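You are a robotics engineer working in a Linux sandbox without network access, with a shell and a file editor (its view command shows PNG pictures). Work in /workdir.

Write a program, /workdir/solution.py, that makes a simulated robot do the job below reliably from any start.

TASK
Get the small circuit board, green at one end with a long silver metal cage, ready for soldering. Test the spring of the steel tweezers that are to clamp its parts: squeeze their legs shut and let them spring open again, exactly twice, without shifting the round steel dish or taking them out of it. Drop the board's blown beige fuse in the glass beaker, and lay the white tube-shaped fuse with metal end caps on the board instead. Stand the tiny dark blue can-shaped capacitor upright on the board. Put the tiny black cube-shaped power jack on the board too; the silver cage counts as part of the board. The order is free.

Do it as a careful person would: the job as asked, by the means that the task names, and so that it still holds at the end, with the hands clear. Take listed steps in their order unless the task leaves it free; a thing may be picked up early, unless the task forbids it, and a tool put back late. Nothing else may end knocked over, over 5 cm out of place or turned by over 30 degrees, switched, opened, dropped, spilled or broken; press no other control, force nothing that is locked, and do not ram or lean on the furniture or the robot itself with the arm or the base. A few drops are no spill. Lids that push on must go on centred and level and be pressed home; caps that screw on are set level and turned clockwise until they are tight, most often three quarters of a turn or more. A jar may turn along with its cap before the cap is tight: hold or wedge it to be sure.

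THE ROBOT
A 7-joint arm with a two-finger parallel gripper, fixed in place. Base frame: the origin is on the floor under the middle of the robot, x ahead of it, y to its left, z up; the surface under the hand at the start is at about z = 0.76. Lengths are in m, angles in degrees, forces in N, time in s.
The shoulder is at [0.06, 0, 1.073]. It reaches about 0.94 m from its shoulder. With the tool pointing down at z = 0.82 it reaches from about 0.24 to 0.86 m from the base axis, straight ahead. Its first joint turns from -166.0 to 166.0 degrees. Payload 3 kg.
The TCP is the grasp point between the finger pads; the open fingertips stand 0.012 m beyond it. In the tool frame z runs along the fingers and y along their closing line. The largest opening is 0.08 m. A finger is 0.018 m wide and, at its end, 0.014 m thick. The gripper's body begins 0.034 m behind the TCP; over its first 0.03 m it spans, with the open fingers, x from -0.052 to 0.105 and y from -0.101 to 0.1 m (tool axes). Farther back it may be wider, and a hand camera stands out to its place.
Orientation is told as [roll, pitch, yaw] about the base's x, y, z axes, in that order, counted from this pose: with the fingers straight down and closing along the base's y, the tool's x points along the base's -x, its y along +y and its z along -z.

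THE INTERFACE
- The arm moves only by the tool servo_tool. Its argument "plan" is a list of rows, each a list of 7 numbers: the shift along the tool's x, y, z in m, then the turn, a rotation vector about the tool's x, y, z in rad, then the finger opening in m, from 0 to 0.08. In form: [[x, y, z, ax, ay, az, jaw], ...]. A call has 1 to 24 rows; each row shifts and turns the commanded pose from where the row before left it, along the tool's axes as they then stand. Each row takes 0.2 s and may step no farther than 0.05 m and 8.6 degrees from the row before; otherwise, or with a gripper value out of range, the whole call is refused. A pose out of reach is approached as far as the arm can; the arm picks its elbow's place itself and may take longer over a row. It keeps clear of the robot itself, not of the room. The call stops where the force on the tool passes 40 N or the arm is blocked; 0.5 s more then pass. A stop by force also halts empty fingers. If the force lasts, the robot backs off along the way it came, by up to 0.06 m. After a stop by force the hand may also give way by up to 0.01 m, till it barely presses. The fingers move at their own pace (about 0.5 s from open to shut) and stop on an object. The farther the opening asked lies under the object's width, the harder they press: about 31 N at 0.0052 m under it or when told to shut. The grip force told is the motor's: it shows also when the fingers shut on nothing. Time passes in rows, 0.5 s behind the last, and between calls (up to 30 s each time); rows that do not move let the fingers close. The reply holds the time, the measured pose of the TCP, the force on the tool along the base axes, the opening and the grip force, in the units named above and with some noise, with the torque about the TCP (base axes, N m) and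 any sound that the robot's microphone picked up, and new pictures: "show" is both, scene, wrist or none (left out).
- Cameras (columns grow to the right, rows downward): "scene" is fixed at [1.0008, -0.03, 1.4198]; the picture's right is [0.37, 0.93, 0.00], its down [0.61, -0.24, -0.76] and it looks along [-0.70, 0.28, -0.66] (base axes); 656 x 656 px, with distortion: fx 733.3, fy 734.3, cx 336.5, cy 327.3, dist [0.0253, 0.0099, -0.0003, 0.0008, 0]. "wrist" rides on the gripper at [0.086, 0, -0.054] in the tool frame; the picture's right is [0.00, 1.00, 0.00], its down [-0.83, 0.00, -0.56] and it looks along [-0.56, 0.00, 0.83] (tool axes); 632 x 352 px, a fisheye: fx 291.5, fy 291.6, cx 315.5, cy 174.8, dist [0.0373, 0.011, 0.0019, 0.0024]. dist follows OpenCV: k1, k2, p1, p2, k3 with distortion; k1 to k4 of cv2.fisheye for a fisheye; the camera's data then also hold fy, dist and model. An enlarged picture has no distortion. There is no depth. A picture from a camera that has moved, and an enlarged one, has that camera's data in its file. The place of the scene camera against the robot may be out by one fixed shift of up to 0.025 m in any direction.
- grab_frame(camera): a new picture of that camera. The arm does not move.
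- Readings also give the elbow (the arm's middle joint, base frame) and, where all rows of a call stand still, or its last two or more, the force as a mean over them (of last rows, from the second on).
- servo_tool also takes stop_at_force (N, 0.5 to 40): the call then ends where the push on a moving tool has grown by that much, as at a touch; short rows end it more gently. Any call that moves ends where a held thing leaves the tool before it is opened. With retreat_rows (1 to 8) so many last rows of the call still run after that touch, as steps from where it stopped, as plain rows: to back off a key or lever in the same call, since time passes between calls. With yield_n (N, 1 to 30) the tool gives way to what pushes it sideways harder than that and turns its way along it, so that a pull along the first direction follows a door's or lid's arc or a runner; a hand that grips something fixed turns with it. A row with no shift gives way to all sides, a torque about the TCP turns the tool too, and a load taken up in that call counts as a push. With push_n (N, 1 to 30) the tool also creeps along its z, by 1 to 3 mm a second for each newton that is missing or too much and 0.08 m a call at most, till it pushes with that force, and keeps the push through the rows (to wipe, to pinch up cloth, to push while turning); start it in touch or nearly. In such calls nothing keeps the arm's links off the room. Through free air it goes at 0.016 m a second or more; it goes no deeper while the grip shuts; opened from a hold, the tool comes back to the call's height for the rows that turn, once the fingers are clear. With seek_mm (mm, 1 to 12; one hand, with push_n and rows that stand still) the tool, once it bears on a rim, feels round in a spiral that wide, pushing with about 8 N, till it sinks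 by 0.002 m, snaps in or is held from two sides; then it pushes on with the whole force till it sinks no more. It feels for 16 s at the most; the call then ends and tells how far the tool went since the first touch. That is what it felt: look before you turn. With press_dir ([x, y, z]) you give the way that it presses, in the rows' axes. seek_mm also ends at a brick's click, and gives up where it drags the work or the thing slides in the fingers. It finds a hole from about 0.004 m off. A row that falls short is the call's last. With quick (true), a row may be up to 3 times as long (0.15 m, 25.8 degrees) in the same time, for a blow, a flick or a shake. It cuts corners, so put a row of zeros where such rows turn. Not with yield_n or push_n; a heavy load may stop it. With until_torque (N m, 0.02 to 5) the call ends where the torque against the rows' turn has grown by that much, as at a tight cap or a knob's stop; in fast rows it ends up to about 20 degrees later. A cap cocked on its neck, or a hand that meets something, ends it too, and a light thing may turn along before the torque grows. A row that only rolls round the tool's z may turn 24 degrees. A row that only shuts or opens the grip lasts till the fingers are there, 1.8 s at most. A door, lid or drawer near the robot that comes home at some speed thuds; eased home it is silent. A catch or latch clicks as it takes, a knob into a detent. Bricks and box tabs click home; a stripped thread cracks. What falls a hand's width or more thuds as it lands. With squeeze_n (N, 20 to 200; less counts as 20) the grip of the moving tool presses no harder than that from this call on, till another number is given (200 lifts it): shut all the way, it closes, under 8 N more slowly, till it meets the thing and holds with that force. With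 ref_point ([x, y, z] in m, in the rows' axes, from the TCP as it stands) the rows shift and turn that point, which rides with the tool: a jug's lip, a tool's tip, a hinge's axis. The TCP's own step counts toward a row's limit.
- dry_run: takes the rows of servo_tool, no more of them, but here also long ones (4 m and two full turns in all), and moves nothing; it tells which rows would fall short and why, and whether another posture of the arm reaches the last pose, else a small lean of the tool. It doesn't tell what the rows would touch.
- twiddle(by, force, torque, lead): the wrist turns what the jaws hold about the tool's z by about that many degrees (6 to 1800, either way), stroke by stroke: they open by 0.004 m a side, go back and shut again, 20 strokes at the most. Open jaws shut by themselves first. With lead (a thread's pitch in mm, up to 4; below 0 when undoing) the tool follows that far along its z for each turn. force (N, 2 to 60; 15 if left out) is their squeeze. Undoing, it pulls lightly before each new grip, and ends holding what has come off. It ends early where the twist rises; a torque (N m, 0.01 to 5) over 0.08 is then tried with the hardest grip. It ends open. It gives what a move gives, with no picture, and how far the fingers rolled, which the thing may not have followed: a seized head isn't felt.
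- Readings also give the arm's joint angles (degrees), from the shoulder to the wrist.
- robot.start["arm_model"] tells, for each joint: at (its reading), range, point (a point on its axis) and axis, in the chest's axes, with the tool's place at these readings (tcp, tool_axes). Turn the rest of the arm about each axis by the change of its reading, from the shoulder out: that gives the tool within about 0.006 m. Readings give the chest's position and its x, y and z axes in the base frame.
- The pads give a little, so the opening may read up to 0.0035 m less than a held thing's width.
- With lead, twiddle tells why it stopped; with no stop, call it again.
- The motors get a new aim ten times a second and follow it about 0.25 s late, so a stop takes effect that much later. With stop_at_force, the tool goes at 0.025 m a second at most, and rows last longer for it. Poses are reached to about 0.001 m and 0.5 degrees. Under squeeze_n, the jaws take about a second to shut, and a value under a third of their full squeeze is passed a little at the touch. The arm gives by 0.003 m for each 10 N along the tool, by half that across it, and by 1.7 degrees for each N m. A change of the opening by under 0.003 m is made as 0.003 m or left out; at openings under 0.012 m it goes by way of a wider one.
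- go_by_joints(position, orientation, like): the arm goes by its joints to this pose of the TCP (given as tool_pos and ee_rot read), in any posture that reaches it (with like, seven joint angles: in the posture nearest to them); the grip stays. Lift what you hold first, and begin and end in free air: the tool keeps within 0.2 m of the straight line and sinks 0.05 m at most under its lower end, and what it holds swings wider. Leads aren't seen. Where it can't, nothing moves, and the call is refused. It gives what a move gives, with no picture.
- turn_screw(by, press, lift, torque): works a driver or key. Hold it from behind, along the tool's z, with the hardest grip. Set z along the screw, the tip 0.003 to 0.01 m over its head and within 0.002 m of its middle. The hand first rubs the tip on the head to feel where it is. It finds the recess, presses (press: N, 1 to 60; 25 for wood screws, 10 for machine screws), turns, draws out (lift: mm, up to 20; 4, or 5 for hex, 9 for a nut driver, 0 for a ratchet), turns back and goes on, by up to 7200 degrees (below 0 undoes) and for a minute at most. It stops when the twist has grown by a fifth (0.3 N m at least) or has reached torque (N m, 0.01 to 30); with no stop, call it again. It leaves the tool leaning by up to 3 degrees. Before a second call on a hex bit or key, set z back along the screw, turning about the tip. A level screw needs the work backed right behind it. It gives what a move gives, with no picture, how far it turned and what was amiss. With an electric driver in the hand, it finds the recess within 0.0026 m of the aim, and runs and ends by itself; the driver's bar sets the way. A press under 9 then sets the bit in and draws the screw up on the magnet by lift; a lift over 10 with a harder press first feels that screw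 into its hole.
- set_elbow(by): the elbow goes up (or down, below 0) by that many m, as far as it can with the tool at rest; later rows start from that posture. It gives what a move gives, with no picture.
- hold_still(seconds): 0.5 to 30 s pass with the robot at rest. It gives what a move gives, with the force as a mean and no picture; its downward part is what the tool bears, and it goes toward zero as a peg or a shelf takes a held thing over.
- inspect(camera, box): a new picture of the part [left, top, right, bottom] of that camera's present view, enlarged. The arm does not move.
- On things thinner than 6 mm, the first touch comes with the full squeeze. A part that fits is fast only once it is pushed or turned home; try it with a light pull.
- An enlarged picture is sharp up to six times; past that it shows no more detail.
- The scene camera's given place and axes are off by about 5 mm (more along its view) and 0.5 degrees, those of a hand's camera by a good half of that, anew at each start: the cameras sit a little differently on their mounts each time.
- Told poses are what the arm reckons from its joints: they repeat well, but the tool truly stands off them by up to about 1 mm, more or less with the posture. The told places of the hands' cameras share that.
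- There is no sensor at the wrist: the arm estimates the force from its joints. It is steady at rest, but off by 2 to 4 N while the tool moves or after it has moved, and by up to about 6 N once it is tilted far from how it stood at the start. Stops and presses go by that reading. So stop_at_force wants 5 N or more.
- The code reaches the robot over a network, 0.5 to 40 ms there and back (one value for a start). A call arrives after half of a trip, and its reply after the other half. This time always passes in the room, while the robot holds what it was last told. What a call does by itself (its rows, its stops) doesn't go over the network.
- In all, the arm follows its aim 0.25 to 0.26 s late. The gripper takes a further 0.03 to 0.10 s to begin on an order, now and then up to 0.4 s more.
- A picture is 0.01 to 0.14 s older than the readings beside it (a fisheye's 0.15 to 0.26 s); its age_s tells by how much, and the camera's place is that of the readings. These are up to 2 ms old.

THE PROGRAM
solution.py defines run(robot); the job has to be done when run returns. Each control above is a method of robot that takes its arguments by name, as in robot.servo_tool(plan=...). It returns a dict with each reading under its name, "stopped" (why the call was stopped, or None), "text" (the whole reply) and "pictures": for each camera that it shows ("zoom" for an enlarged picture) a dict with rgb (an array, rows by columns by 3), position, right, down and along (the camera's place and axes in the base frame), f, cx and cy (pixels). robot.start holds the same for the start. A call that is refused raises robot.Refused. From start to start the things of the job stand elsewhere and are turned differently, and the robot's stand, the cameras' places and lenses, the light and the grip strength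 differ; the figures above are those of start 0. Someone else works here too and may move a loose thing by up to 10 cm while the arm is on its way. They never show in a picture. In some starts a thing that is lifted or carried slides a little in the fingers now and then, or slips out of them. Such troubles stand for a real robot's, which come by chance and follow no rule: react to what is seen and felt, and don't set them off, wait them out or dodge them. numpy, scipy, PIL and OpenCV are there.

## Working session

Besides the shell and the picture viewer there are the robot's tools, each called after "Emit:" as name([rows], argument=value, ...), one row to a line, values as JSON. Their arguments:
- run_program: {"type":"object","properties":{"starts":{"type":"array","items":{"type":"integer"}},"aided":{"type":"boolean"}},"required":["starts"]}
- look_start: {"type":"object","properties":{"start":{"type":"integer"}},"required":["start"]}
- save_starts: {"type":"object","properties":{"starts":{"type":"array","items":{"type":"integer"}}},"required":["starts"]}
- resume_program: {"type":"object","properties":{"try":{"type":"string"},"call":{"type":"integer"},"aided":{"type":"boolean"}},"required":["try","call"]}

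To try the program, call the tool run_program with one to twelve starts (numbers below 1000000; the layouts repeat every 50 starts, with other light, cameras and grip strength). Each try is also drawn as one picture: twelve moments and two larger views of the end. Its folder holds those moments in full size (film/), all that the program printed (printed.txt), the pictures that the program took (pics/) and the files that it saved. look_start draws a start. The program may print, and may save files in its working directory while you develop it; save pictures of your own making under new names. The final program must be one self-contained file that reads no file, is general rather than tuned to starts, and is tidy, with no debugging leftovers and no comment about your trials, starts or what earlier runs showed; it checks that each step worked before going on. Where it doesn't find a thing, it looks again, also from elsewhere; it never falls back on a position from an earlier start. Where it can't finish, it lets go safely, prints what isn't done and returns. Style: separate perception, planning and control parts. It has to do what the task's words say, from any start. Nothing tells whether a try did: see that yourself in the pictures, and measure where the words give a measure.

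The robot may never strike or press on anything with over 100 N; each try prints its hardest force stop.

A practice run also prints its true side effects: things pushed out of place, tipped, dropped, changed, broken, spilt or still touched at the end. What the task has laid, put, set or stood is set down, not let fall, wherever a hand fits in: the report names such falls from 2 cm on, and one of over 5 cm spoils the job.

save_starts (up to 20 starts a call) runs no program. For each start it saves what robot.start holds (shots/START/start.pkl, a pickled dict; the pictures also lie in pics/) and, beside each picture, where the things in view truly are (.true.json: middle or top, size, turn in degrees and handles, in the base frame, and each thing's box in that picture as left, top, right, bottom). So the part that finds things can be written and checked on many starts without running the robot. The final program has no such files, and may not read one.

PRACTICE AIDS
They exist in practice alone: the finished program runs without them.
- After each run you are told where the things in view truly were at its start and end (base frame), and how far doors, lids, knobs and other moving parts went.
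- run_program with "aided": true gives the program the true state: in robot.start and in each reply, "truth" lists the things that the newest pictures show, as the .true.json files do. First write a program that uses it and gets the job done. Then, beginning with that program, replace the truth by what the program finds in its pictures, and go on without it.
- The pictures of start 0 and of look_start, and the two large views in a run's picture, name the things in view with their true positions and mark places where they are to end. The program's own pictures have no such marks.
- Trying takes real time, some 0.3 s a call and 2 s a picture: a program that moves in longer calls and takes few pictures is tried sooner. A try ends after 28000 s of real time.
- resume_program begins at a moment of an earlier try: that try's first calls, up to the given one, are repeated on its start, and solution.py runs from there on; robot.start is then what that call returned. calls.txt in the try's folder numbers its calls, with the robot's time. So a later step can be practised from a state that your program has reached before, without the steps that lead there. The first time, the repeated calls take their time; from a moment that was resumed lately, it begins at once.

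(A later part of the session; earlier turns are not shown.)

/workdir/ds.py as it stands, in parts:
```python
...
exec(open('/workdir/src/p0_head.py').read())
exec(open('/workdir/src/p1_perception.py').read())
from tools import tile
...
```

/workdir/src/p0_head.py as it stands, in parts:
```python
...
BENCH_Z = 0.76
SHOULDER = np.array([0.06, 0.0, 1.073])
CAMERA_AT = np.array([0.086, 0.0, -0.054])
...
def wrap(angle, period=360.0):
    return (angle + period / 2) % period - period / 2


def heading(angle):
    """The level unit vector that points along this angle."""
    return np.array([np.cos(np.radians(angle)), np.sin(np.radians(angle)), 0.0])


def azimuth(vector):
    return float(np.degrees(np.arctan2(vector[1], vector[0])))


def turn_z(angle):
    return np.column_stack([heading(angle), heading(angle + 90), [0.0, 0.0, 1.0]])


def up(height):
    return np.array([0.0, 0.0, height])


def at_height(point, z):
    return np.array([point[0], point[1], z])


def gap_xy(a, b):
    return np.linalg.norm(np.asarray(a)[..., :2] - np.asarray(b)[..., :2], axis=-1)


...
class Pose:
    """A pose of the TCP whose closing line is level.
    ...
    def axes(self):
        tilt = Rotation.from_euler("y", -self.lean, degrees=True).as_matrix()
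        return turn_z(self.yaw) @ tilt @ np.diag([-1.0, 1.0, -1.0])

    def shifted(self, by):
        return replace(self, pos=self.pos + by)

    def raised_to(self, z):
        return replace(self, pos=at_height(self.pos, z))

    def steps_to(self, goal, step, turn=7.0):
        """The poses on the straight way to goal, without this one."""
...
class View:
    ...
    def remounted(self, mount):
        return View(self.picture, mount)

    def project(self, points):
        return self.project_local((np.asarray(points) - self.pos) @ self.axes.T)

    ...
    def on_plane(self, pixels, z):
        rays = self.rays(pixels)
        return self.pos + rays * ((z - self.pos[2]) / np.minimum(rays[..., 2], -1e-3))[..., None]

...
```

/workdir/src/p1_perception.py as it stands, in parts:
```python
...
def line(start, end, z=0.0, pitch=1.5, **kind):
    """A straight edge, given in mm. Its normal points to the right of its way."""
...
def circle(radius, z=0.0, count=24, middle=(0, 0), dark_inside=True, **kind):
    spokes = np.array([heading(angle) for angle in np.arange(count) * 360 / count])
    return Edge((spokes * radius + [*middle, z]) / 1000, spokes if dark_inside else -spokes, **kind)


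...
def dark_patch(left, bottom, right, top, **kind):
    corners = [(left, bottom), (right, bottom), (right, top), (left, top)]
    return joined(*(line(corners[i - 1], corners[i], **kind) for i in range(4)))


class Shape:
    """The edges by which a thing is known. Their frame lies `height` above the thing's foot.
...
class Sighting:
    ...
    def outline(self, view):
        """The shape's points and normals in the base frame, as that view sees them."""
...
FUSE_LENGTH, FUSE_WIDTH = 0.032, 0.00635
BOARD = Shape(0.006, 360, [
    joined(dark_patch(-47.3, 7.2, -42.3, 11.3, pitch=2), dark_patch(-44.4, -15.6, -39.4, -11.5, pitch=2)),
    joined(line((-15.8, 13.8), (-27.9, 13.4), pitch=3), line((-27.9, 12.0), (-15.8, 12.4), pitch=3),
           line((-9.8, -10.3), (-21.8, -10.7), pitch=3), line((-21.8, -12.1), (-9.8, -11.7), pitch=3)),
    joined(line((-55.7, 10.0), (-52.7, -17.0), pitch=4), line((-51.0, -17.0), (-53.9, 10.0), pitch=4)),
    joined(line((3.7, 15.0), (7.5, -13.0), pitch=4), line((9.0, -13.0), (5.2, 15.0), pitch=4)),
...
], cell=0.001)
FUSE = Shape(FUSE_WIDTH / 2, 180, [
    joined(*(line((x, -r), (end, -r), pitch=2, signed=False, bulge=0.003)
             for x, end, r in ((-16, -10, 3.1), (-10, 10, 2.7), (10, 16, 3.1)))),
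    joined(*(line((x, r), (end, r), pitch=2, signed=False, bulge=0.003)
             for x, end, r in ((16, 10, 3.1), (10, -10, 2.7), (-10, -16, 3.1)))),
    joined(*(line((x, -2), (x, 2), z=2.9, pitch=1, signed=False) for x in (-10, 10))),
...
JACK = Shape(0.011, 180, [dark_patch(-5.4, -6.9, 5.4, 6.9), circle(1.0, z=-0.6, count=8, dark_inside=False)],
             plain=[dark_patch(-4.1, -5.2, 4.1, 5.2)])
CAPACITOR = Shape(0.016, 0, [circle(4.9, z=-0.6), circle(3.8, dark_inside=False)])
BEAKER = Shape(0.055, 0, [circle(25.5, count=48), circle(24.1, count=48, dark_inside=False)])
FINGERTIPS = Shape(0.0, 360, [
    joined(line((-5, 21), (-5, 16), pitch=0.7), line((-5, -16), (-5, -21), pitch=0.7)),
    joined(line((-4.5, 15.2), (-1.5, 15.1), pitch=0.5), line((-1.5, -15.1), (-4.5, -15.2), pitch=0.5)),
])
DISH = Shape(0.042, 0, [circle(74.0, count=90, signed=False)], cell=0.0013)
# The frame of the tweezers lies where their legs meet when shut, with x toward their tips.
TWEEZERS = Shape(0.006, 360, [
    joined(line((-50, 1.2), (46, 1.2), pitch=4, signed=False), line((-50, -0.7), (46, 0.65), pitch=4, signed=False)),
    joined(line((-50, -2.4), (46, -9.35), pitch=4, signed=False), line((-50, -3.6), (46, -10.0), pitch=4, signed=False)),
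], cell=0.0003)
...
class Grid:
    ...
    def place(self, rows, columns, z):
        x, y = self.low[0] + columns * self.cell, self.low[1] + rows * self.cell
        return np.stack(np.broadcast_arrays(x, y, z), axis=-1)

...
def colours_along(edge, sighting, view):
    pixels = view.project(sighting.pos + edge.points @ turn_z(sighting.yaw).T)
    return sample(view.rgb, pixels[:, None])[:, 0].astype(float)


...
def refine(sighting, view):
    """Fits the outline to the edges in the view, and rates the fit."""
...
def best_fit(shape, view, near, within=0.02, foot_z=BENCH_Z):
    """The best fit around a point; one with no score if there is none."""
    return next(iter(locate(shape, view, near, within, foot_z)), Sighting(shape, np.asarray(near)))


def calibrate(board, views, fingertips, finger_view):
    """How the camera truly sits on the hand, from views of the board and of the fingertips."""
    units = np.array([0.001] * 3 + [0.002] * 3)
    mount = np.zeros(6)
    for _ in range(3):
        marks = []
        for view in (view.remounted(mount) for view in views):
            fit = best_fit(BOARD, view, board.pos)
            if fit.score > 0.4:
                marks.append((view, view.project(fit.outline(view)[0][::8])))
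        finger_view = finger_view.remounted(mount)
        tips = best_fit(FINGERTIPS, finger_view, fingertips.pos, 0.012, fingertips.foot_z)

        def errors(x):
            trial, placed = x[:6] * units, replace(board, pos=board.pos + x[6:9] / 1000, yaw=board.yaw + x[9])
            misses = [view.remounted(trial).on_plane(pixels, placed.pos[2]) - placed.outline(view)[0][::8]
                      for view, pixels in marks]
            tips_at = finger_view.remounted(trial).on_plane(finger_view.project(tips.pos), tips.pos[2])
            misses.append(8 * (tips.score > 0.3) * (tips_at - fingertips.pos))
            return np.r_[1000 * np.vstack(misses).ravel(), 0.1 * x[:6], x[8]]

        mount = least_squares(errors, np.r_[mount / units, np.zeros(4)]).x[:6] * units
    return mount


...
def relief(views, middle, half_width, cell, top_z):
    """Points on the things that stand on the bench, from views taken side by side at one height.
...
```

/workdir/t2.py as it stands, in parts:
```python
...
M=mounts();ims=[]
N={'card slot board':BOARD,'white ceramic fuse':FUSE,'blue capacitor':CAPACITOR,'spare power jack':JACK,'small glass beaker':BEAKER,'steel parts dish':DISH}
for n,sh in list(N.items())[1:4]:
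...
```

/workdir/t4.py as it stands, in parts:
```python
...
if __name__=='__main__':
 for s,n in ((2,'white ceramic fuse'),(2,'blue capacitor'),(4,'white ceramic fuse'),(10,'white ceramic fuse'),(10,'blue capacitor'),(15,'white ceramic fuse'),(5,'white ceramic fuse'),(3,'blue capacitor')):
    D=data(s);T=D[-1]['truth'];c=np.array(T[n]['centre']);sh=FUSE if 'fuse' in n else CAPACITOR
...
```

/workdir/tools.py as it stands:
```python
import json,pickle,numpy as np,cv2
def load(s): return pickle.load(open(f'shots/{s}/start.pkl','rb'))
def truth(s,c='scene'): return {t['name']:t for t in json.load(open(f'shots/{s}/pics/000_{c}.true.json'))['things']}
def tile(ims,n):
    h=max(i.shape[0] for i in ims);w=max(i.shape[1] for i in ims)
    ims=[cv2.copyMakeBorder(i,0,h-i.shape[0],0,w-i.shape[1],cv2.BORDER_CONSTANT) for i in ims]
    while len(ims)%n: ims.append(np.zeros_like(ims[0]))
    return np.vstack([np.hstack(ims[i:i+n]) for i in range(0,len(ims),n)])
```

```bash
cd /workdir && python - <<'E'
s=open('/workdir/src/p1_perception.py').read()
a=s.index('def calibrate(');b=s.index('\n\n# ----',a)
s=s[:a]+'''def follow(sighting, view, within=0.008):
    """The thing as a new view shows it, if it is still about where it was."""
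    shape = sighting.shape
    fit = max(refine(sighting, view), best_fit(shape, view, sighting.pos, within, sighting.foot_z),
              key=lambda fit: fit.score)
    return replace(fit, yaw=sighting.yaw + (wrap(fit.yaw - sighting.yaw, shape.period) if shape.period else 0.0))


def confirm(sighting, views):
    """Follows a sighting through several views; only a thing at the supposed height passes."""
    fits = [follow(sighting, view) for view in views]
    middle = np.median([fit.pos for fit in fits], axis=0)
    weights = np.array([fit.score * (gap_xy(fit.pos, middle) < 0.002 + 0.02 * fit.shape.radius) for fit in fits])
    if weights.max() <= 0:
        return replace(sighting, score=0.0)
    return replace(sighting, pos=np.average([fit.pos for fit in fits], axis=0, weights=weights ** 4),
                   yaw=np.average([fit.yaw for fit in fits], weights=weights ** 4),
                   score=float(np.sort(weights)[-3:].mean()))


def warmth(edges, sighting, view):
    """How much redder than blue the thing is along these lines."""
    red, _, blue = np.median(np.vstack([colours_along(edge, sighting, view) for edge in edges]), axis=0) + 1
    return float(np.log(red / blue))


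def calibrate(board, views, fingertips, finger_view):
    """How the camera truly sits on the hand, from views of the board and of the fingertips.

    Gives None if the views do not agree on one place of the board.
    """
    units = np.array([0.001] * 3 + [0.002] * 3)
    mount = np.zeros(6)
    for _ in range(3):
        marks = []
        for view in (view.remounted(mount) for view in views):
            fit = best_fit(BOARD, view, board.pos)
            if fit.score > 0.45:
                marks.append((view, view.project(fit.outline(view)[0][::8])))
        if len(marks) < 3:
            return None
        finger_view = finger_view.remounted(mount)
        tips = best_fit(FINGERTIPS, finger_view, fingertips.pos, 0.012, fingertips.foot_z)

        def errors(x):
            trial, placed = x[:6] * units, replace(board, pos=board.pos + x[6:9] / 1000, yaw=board.yaw + x[9])
            misses = [view.remounted(trial).on_plane(pixels, placed.pos[2]) - placed.outline(view)[0][::8]
                      for view, pixels in marks]
            tips_at = finger_view.remounted(trial).on_plane(finger_view.project(tips.pos), tips.pos[2])
            misses.append(8 * (tips.score > 0.3) * (tips_at - fingertips.pos))
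            return np.r_[1000 * np.vstack(misses).ravel(), 0.1 * x[:6], x[8]]

        solution = least_squares(errors, np.r_[mount / units, np.zeros(4)])
        mount = solution.x[:6] * units
    return mount if np.sqrt(np.mean(solution.fun ** 2)) < 0.8 else None
'''+s[b:]
s+='''

def thinned(points, cell):
    """The highest point over each cell of the bench."""
    points = points[np.argsort(-points[:, 2])]
    return points[np.unique(np.floor(points[:, :2] / cell), axis=0, return_index=True)[1]]


def hidden_behind(points, eye):
    """Points that fill the unseen space behind the tall faces, since plain sides give no points."""
    tall = thinned(points[points[:, 2] > BENCH_Z + 0.07], 0.008)
    filling = [np.empty((0, 3))]
    for point in tall:
        face = tall[gap_xy(tall, point) < 0.05, :2]
        if len(face) > 5:
            inward = at_height(np.linalg.eigh(np.cov(face.T))[1][:, 0], 0.0)
            inward *= np.sign(inward @ (point - eye))
            filling.append(point + np.arange(0.01, 0.13, 0.01)[:, None] * inward)
    return thinned(np.vstack(filling), 0.008)


def obstacles_around(target, close_ups, frames):
    """The tops of the things near a point: fine from the close-ups, wide from the whole frames."""
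    fine = relief(close_ups, at_height(target, BENCH_Z + 0.02), 0.13, 0.0005, BENCH_Z + 0.16)
    wide = relief(frames, at_height(target, BENCH_Z + 0.09), 0.3, 0.0011, BENCH_Z + 0.28)
    wide = wide[wide[:, 2] > BENCH_Z + np.where(gap_xy(wide, target) < 0.06, 0.03, 0.01)]
    return thinned(np.vstack([fine, wide, hidden_behind(wide, frames[0].pos)]), 0.003)
'''
s=s.replace("FUSE = Shape(","CAGE_GREY = [line((-38, 8), (0, 9)), line((-36, -14), (4, -11.5))]\nFUSE = Shape(")
open('/workdir/src/p1_perception.py','w').write(s)
E
cat > src/p2_planning.py <<'E'


# ----------------------------------------------------------------------------------------------
# Planning: the things of the job and what is known of them
# ----------------------------------------------------------------------------------------------

@dataclass(frozen=True)
class Grip:
    """A way to hold a thing: the closing line's angle in its frame, and its width along that line.

    Jaws that close up to `slack` degrees off that line turn the thing into it.
    """
    angle: float
    width: float
    slack: float
    cost: float = 0.0


@dataclass(frozen=True)
class Thing:
    """A thing of the job. `rim` is the outline of its top, in the frame of its shape.

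    A fit counts from the score `sure` on. A part is held with the fingertips `tip_lift` above its
    foot, and belongs at `spot` along the board. `beige` tells the two fuses apart.
    """
    name: str
    shape: Shape = field(compare=False)
    rim: Edge = field(compare=False)
    sure: float
    grips: tuple = ()
    tip_lift: float = 0.0
    spot: float = 0.0
    beige: bool = None


FUSE_RIM = dark_patch(-16, -3.2, 16, 3.2, z=3.2)
FUSE_GRIPS = (Grip(90, FUSE_WIDTH, 45), Grip(0, FUSE_LENGTH, 8, cost=3.0))

THE_BOARD = Thing("board", BOARD, dark_patch(-61, -23, 15, 15, pitch=3), 0.5)
THE_DISH = Thing("dish", DISH, circle(75, count=120), 0.5)
THE_TWEEZERS = Thing("tweezers", TWEEZERS, line((-66, 0), (47, 0)), 0.5)
THE_BEAKER = Thing("beaker", BEAKER, circle(26, count=48), 0.6)
OLD_FUSE = Thing("beige fuse", FUSE, FUSE_RIM, 0.58, FUSE_GRIPS, 0.001, beige=True)
NEW_FUSE = Thing("white fuse", FUSE, FUSE_RIM, 0.6, FUSE_GRIPS, 0.001, -0.022, beige=False)
THE_JACK = Thing("power jack", JACK, dark_patch(-5.6, -7.1, 5.6, 7.1), 0.68,
                 (Grip(0, 0.011, 30), Grip(90, 0.014, 25, cost=0.2)), 0.003, -0.05)
THE_CAPACITOR = Thing("capacitor", CAPACITOR, circle(5, z=5), 0.6, (Grip(0, 0.01, 180),), 0.006, 0.005)

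CAGE_Z = BENCH_Z + BOARD.height
DISH_FLOOR_Z = BENCH_Z + 0.015
BEAKER_FLOOR_Z = BENCH_Z + 0.009


class Bench:
    """Where the job's things were last seen, and points on the tops of all other things."""

    def __init__(self):
        self.seen = {}
        self.clutter = np.empty((0, 3))

    def rim(self, thing):
        sighting = self.seen[thing]
        return sighting.pos + thing.rim.points @ turn_z(sighting.yaw).T

    def covers(self, thing, points, margin=0.0):
        """Which of the points lie over the thing."""
        if thing not in self.seen:
            return np.zeros(np.shape(points)[:-1], bool)
        local = (points - self.seen[thing].pos) @ turn_z(self.seen[thing].yaw)
        beyond = (local[..., None, :] - thing.rim.points) * thing.rim.normals
        return beyond.sum(axis=-1).max(axis=-1) < margin

    def note(self, thing, sighting, clutter=np.empty((0, 3))):
        self.seen[thing] = sighting
        self.clutter = thinned(np.vstack([self.clutter, clutter]), 0.003)
        for known in self.seen:
            if known is not THE_TWEEZERS:
                own = self.covers(known, self.clutter, 0.008) & (self.clutter[:, 2] < self.seen[known].pos[2] + 0.02)
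                self.clutter = self.clutter[~own]

    def support_z(self, point):
        """The height of what a part at this point rests on."""
        if self.covers(THE_BEAKER, point):
            return BEAKER_FLOOR_Z
        if self.covers(THE_DISH, point):
            return DISH_FLOOR_Z
        return CAGE_Z if self.covers(THE_BOARD, point) else BENCH_Z

    def obstacles(self, *but):
        return np.vstack([self.clutter] + [self.rim(thing) for thing in self.seen if thing not in but])


# ----------------------------------------------------------------------------------------------
# Planning: where the hand can go
# ----------------------------------------------------------------------------------------------

TIP_LENGTH, FINGER_HALF_BREADTH = 0.012, 0.009
TURN_RANGE = (-105, 195)
LEANS = (0, 10, 20, -10, -20, -30, -40)
SAFE_Z = 0.97
TURNING_RADIUS = 0.68

# The hand as boxes in the tool frame: low corner, high corner, and the room wanted around it.
HAND = [((-0.022, -0.102, -0.055), (0.022, 0.102, -0.034), 0.016),
        ((-0.031, -0.102, -0.10), (0.031, 0.102, -0.055), 0.016),
        ((-0.052, -0.017, -0.077), (-0.028, 0.017, -0.04), 0.016),
        ((0.03, -0.016, -0.075), (0.105, 0.016, -0.035), 0.012),
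        ((-0.045, -0.045, -0.21), (0.045, 0.045, -0.10), 0.016),
        ((-0.065, -0.065, -0.35), (0.065, 0.065, -0.21), 0.016)]


def finger_boxes(opening):
    half, boxes = opening / 2, []
    for thickness, top, bottom in ((0.014, -0.007, TIP_LENGTH), (0.026, -0.034, -0.007)):
        boxes += [((-FINGER_HALF_BREADTH, side, top), (FINGER_HALF_BREADTH, side + thickness, bottom), 0.006)
                  for side in (half, -half - thickness)]
    return boxes


def tip_drop(lean):
    """How far the lowest corner of the fingertips lies under the TCP."""
    return TIP_LENGTH * np.cos(np.radians(lean)) + 0.007 * abs(np.sin(np.radians(lean)))


def in_reach(pose, limit=0.705):
    along = pose.axes[:, 2]
    wrist = pose.pos - 0.207 * along - SHOULDER
    stretch = np.hypot(wrist @ along, np.linalg.norm(wrist - (wrist @ along) * along) - 0.088)
    return stretch < limit and gap_xy(pose.pos, SHOULDER) > 0.21


def columns(tops, middle, radius=0.22):
    """Points that fill the space from the bench up to the tops near a place."""
    tops = thinned(tops[gap_xy(tops, middle) < radius], 0.004)
    layers = [tops[tops[:, 2] - drop > BENCH_Z] - up(drop) for drop in np.arange(0, 0.3, 0.012)]
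    return np.vstack(layers)


def crowding(pose, boxes, solid):
    """A cost that is 0 with room to spare, 9 at a touch, and more where the hand would overlap."""
    if len(solid) < 2:
        return 0.0
    local, cost = ((solid - pose.pos) @ pose.axes).astype(np.float32), 0.0
    for low, high, room in boxes:
        beyond = np.maximum(np.subtract(low, local, dtype=np.float32), np.subtract(local, high, dtype=np.float32))
        beyond = beyond[beyond.max(axis=1) < room]
        if len(beyond) > 1:
            gaps = np.linalg.norm(np.maximum(beyond, 0), axis=1) + np.minimum(beyond.max(axis=1), 0)
            cost = max(cost, (3 * max(1 - np.partition(gaps, 1)[1] / room, 0)) ** 2)
    return cost


@dataclass(frozen=True)
class Move:
    """A pose to work at, and the opening that the jaws need there."""
    pose: Pose
    opening: float
    cost: float = 0.0
    grip: Grip = None
    load: tuple = ()

    def backed_off(self, distance):
        return self.pose.shifted(up(0.008) - distance * self.pose.axes[:, 2])


def best_moves(moves, obstacles, count=6):
    """The cheapest of the moves once reach and crowding are counted in."""
    moves = sorted((move for move in moves if in_reach(move.pose) and in_reach(move.backed_off(0.1), 0.71)),
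                   key=lambda move: move.cost)
    solid, best = columns(obstacles, moves[0].pose.pos) if moves else None, []
    for move in moves:
        if len(best) == count and move.cost >= best[-1].cost:
            break
        boxes = HAND + finger_boxes(move.opening) + list(move.load)
        cost = move.cost + crowding(move.pose, boxes, solid) + crowding(move.backed_off(0.1), boxes, solid) / 2
        best = sorted(best + [replace(move, cost=cost)], key=lambda move: move.cost)[:count]
    return [move for move in best if move.cost < 25]


def hand_yaws(point, yaw, step):
    """The hand's yaws over a point, `step` apart and in line with yaw, each with a small cost."""
    turns = np.arange(-360, 360, step) + wrap(yaw - azimuth(point), step)
    return [(azimuth(point) + turn, abs(turn) / 200) for turn in turns if TURN_RANGE[0] <= turn <= TURN_RANGE[1]]


def plan_grasps(part, bench):
    sighting, moves = bench.seen[part], []
    for yaw, turn_cost in hand_yaws(sighting.pos, sighting.yaw, 5):
        rim = (bench.rim(part) - sighting.pos) @ turn_z(yaw)
        span = 2 * abs(rim[abs(rim[:, 0]) < FINGER_HALF_BREADTH + 0.003, 1]).max()
        for grip in part.grips:
            skew = abs(wrap(yaw + 90 - sighting.yaw - grip.angle, 180)) if part.shape.period else 0.0
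            if skew > grip.slack:
                continue
            for lean, (room, room_cost) in product(LEANS, ((0.014, 0.0), (0.009, 1.0))):
                pos = at_height(sighting.pos, sighting.foot_z + part.tip_lift + tip_drop(lean))
                cost = grip.cost + turn_cost + room_cost + skew / 30 + (skew / 25) ** 2 + (lean / 15) ** 2
                moves.append(Move(Pose(pos, yaw, lean), span + room, cost, grip))
    beneath = [thing for thing in (THE_BOARD,) if bench.covers(thing, sighting.pos)]
    return best_moves(moves, bench.obstacles(part, *beneath))


def plan_placings(part, grasp, hang, bench):
    """Ways to set a part on the cage, held by that grasp with its foot `hang` under the TCP."""
    board, moves = bench.seen[THE_BOARD], []
    half_x, half_y = abs(part.rim.points @ turn_z(grasp.grip.angle - 90)).max(axis=0)[:2]
    load = (((-half_x, -half_y, 0.0), (half_x, half_y, hang), 0.005),)
    for x, y in product(part.spot + np.arange(-16, 17) * 0.004, (-0.003, -0.011, 0.005)):
        pos = at_height(board.point(x, y), CAGE_Z + hang)
        for yaw, turn_cost in hand_yaws(pos, board.yaw, 15):
            rim = pos + part.rim.points @ turn_z(yaw + 90 - grasp.grip.angle).T
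            if bench.covers(THE_BOARD, rim[::3], -0.003).all():
                cost = turn_cost + abs(wrap(yaw - board.yaw, 180)) / 90 + np.hypot(x - part.spot, 2 * y + 0.006) / 0.008
                moves.append(Move(Pose(pos, yaw, grasp.pose.lean), grasp.grip.width + 0.01, cost, load=load))
    return best_moves(moves, bench.obstacles(part, THE_BOARD))


def plan_drops(grasp, bench):
    """Ways to hold a part just over the beaker's mouth."""
    beaker = bench.seen[THE_BEAKER]
    moves = [Move(Pose(beaker.pos + up(0.005 + tip_drop(lean)), yaw, lean), grasp.grip.width + 0.01,
                  turn_cost + (lean / 15) ** 2)
             for (yaw, turn_cost), lean in product(hand_yaws(beaker.pos, 0.0, 15), LEANS[:3])]
    return best_moves(moves, bench.obstacles(THE_BEAKER))


def plan_squeezes(bench):
    """Ways to stand with one finger on each side of the tweezers, where their legs will meet."""
    tweezers = bench.seen[THE_TWEEZERS]
    moves = [Move(Pose(at_height(tweezers.pos, DISH_FLOOR_Z + 0.0015 + tip_drop(lean)), yaw, lean), 0.03,
                  turn_cost + (lean / 10) ** 2)
             for (yaw, turn_cost), lean in product(hand_yaws(tweezers.pos, tweezers.yaw, 180), (0, 10, -10))]
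    return best_moves(moves, bench.obstacles(THE_TWEEZERS, THE_DISH))


def carried_along(move, before, after):
    """The move, shifted and turned as its thing was between two sightings."""
    turn = after.yaw - before.yaw
    pos = after.pos + turn_z(turn) @ (move.pose.pos - before.pos)
    return replace(move, pose=Pose(pos, move.pose.yaw + turn, move.pose.lean))


def route(start, goal, z):
    """Waypoints from start up to z, round the base where there is room to turn, and down to goal."""
    ends = [pose.raised_to(max(z, pose.pos[2])) for pose in (start, goal)]
    if gap_xy(start.pos, goal.pos) < 0.1 and abs(goal.yaw - start.yaw) < 20:
        return [*ends, goal]
    polar = np.array([[min(np.hypot(*pose.pos[:2]), TURNING_RADIUS), azimuth(pose.pos), pose.pos[2],
                       pose.yaw, pose.lean] for pose in ends])
    count = 2 + int(max(abs(polar[1, 1] - polar[0, 1]) / 15, abs(goal.yaw - start.yaw) / 60))
    arc = [Pose(radius * heading(angle) + up(height), yaw, lean)
           for radius, angle, height, yaw, lean in np.linspace(*polar, count)]
    return [ends[0], *arc, ends[1], goal]


def carrying_route(start, goal, obstacles):
    """The lowest route on which the hand and its load pass well clear of all that is known."""
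    boxes = HAND + [((-0.03, -0.04, -0.034), (0.03, 0.04, 0.022), 0.012)]
    for z in np.arange(BENCH_Z + 0.1, SAFE_Z, 0.04):
        waypoints = route(start, goal, z)
        poses = [pose for a, b in zip(waypoints, waypoints[1:-1]) for pose in a.steps_to(b, 0.03, 15.0)]
        high = obstacles[obstacles[:, 2] > z - 0.06]
        if all(crowding(pose, boxes, columns(high, pose.pos)) < 3 for pose in poses):
            return waypoints
    return route(start, goal, SAFE_Z)


def camera_pose(eye, yaw):
    return Pose(eye - Pose(eye, yaw).axes @ CAMERA_AT, yaw)


def look_pose(target, height, slant=20, turn=0, limit=0.67):
    """A pose in reach from which the camera looks down on the target, at about that slant."""
    yaw = azimuth(target) + turn
    for slant in sorted(range(8, 50, 2), key=lambda other: abs(other - slant)):
        pose = camera_pose(at_height(target, BENCH_Z + height) - heading(yaw) * height * np.tan(np.radians(slant)), yaw)
        if in_reach(pose, limit) and np.hypot(*pose.pos[:2]) > 0.32:
            break
    return pose


def scan_poses(target, turn=0):
    first = look_pose(target, 0.36, turn=turn)
    return [first.shifted(turn_z(first.yaw) @ [ahead, left, 0.0])
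            for ahead, left in ((0, 0), (-0.04, 0.02), (0.02, 0.04), (0.012, -0.045))]


def survey_poses(middle, second_round):
    """Poses from which the camera sees all of the bench. The second round looks closer, from elsewhere."""
    if second_round:
        rings = ((0.42, 1.12, range(-60, 61, 24), 90), (0.62, 1.12, range(56, -57, -16), 90),
                 (0.66, 1.12, range(-49, 50, 14), 0))
    else:
        rings = ((0.28, 1.17, (-36, 0, 36), 0), (0.58, 1.17, (36, 12, -12, -36), 0))
    return [camera_pose(heading(middle + angle) * radius + up(z), middle + angle + turn)
            for radius, z, angles, turn in rings for angle in angles]
E
python - <<'E'
import sys;sys.path.insert(0,'/workdir')
import os;os.chdir('/workdir')
from ds import *
from tools import truth,load
for s in range(20):
    T=truth(s);p=load(s)['pictures']['scene'];a=np.array(p['along']);c=np.array(p['position']);q=azimuth(c+a*(.76-c[2])/a[2])
    print(s,round(q),[(round(azimuth(T[n]['centre'])-q),round(float(np.hypot(*T[n]['centre'][:2])),2)) for n in ('card slot board','steel parts dish','white ceramic fuse','blue capacitor','spare power jack','small glass beaker') if n in T])
E
```

```text
0 40 [(5, 0.57), (-17, 0.78), (-10, 0.71), (-31, 0.49), (1, 0.39)]
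1 12 [(25, 0.58), (29, 0.64), (13, 0.72), (10, 0.66), (49, 0.4)]
2 11 [(-2, 0.58), (-34, 0.6), (-1, 0.83), (-21, 0.76), (-30, 0.47), (3, 0.39)]
3 24 [(24, 0.57), (-7, 0.62), (28, 0.75), (2, 0.68), (11, 0.4), (35, 0.4)]
4 36 [(-4, 0.58), (-4, 0.78), (-7, 0.72), (-12, 0.5), (18, 0.56)]
5 44 [(-6, 0.57), (-13, 0.65), (-16, 0.65), (-13, 0.51), (-20, 0.5)]
6 6 [(31, 0.58), (3, 0.68), (20, 0.8), (28, 0.72), (27, 0.42), (47, 0.61)]
7 8 [(-5, 0.53), (-38, 0.59), (-28, 0.76), (-20, 0.65), (-26, 0.48), (-8, 0.45)]
8 5 [(26, 0.64), (6, 0.84), (18, 0.77), (14, 0.66), (39, 0.52)]
9 25 [(27, 0.57), (-5, 0.61), (3, 0.8), (-4, 0.74), (16, 0.6), (17, 0.46)]
10 -14 [(7, 0.57), (-21, 0.67), (-9, 0.85), (-12, 0.88), (-8, 0.65), (28, 0.62)]
11 64 [(-3, 0.6), (-34, 0.57), (-8, 0.82), (-21, 0.67), (0, 0.44), (-13, 0.44)]
12 11 [(26, 0.58), (-2, 0.68), (14, 0.86), (21, 0.81), (14, 0.58), (45, 0.5)]
13 13 [(40, 0.57), (8, 0.6), (24, 0.71), (15, 0.75), (42, 0.45), (54, 0.49)]
14 48 [(-2, 0.62), (-20, 0.82), (-34, 0.79), (0, 0.54), (17, 0.56)]
15 33 [(-2, 0.64), (-9, 0.9), (-6, 0.72), (-16, 0.62), (7, 0.43)]
16 22 [(25, 0.54), (-7, 0.6), (20, 0.78), (19, 0.7), (12, 0.43), (39, 0.55)]
17 45 [(8, 0.53), (-26, 0.56), (-11, 0.69), (-16, 0.75), (-27, 0.37), (5, 0.43)]
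18 35 [(-1, 0.63), (9, 0.78), (-10, 0.74), (-4, 0.51), (20, 0.45)]
19 39 [(8, 0.54), (-2, 0.68), (-25, 0.75), (-22, 0.46), (22, 0.57)]
```

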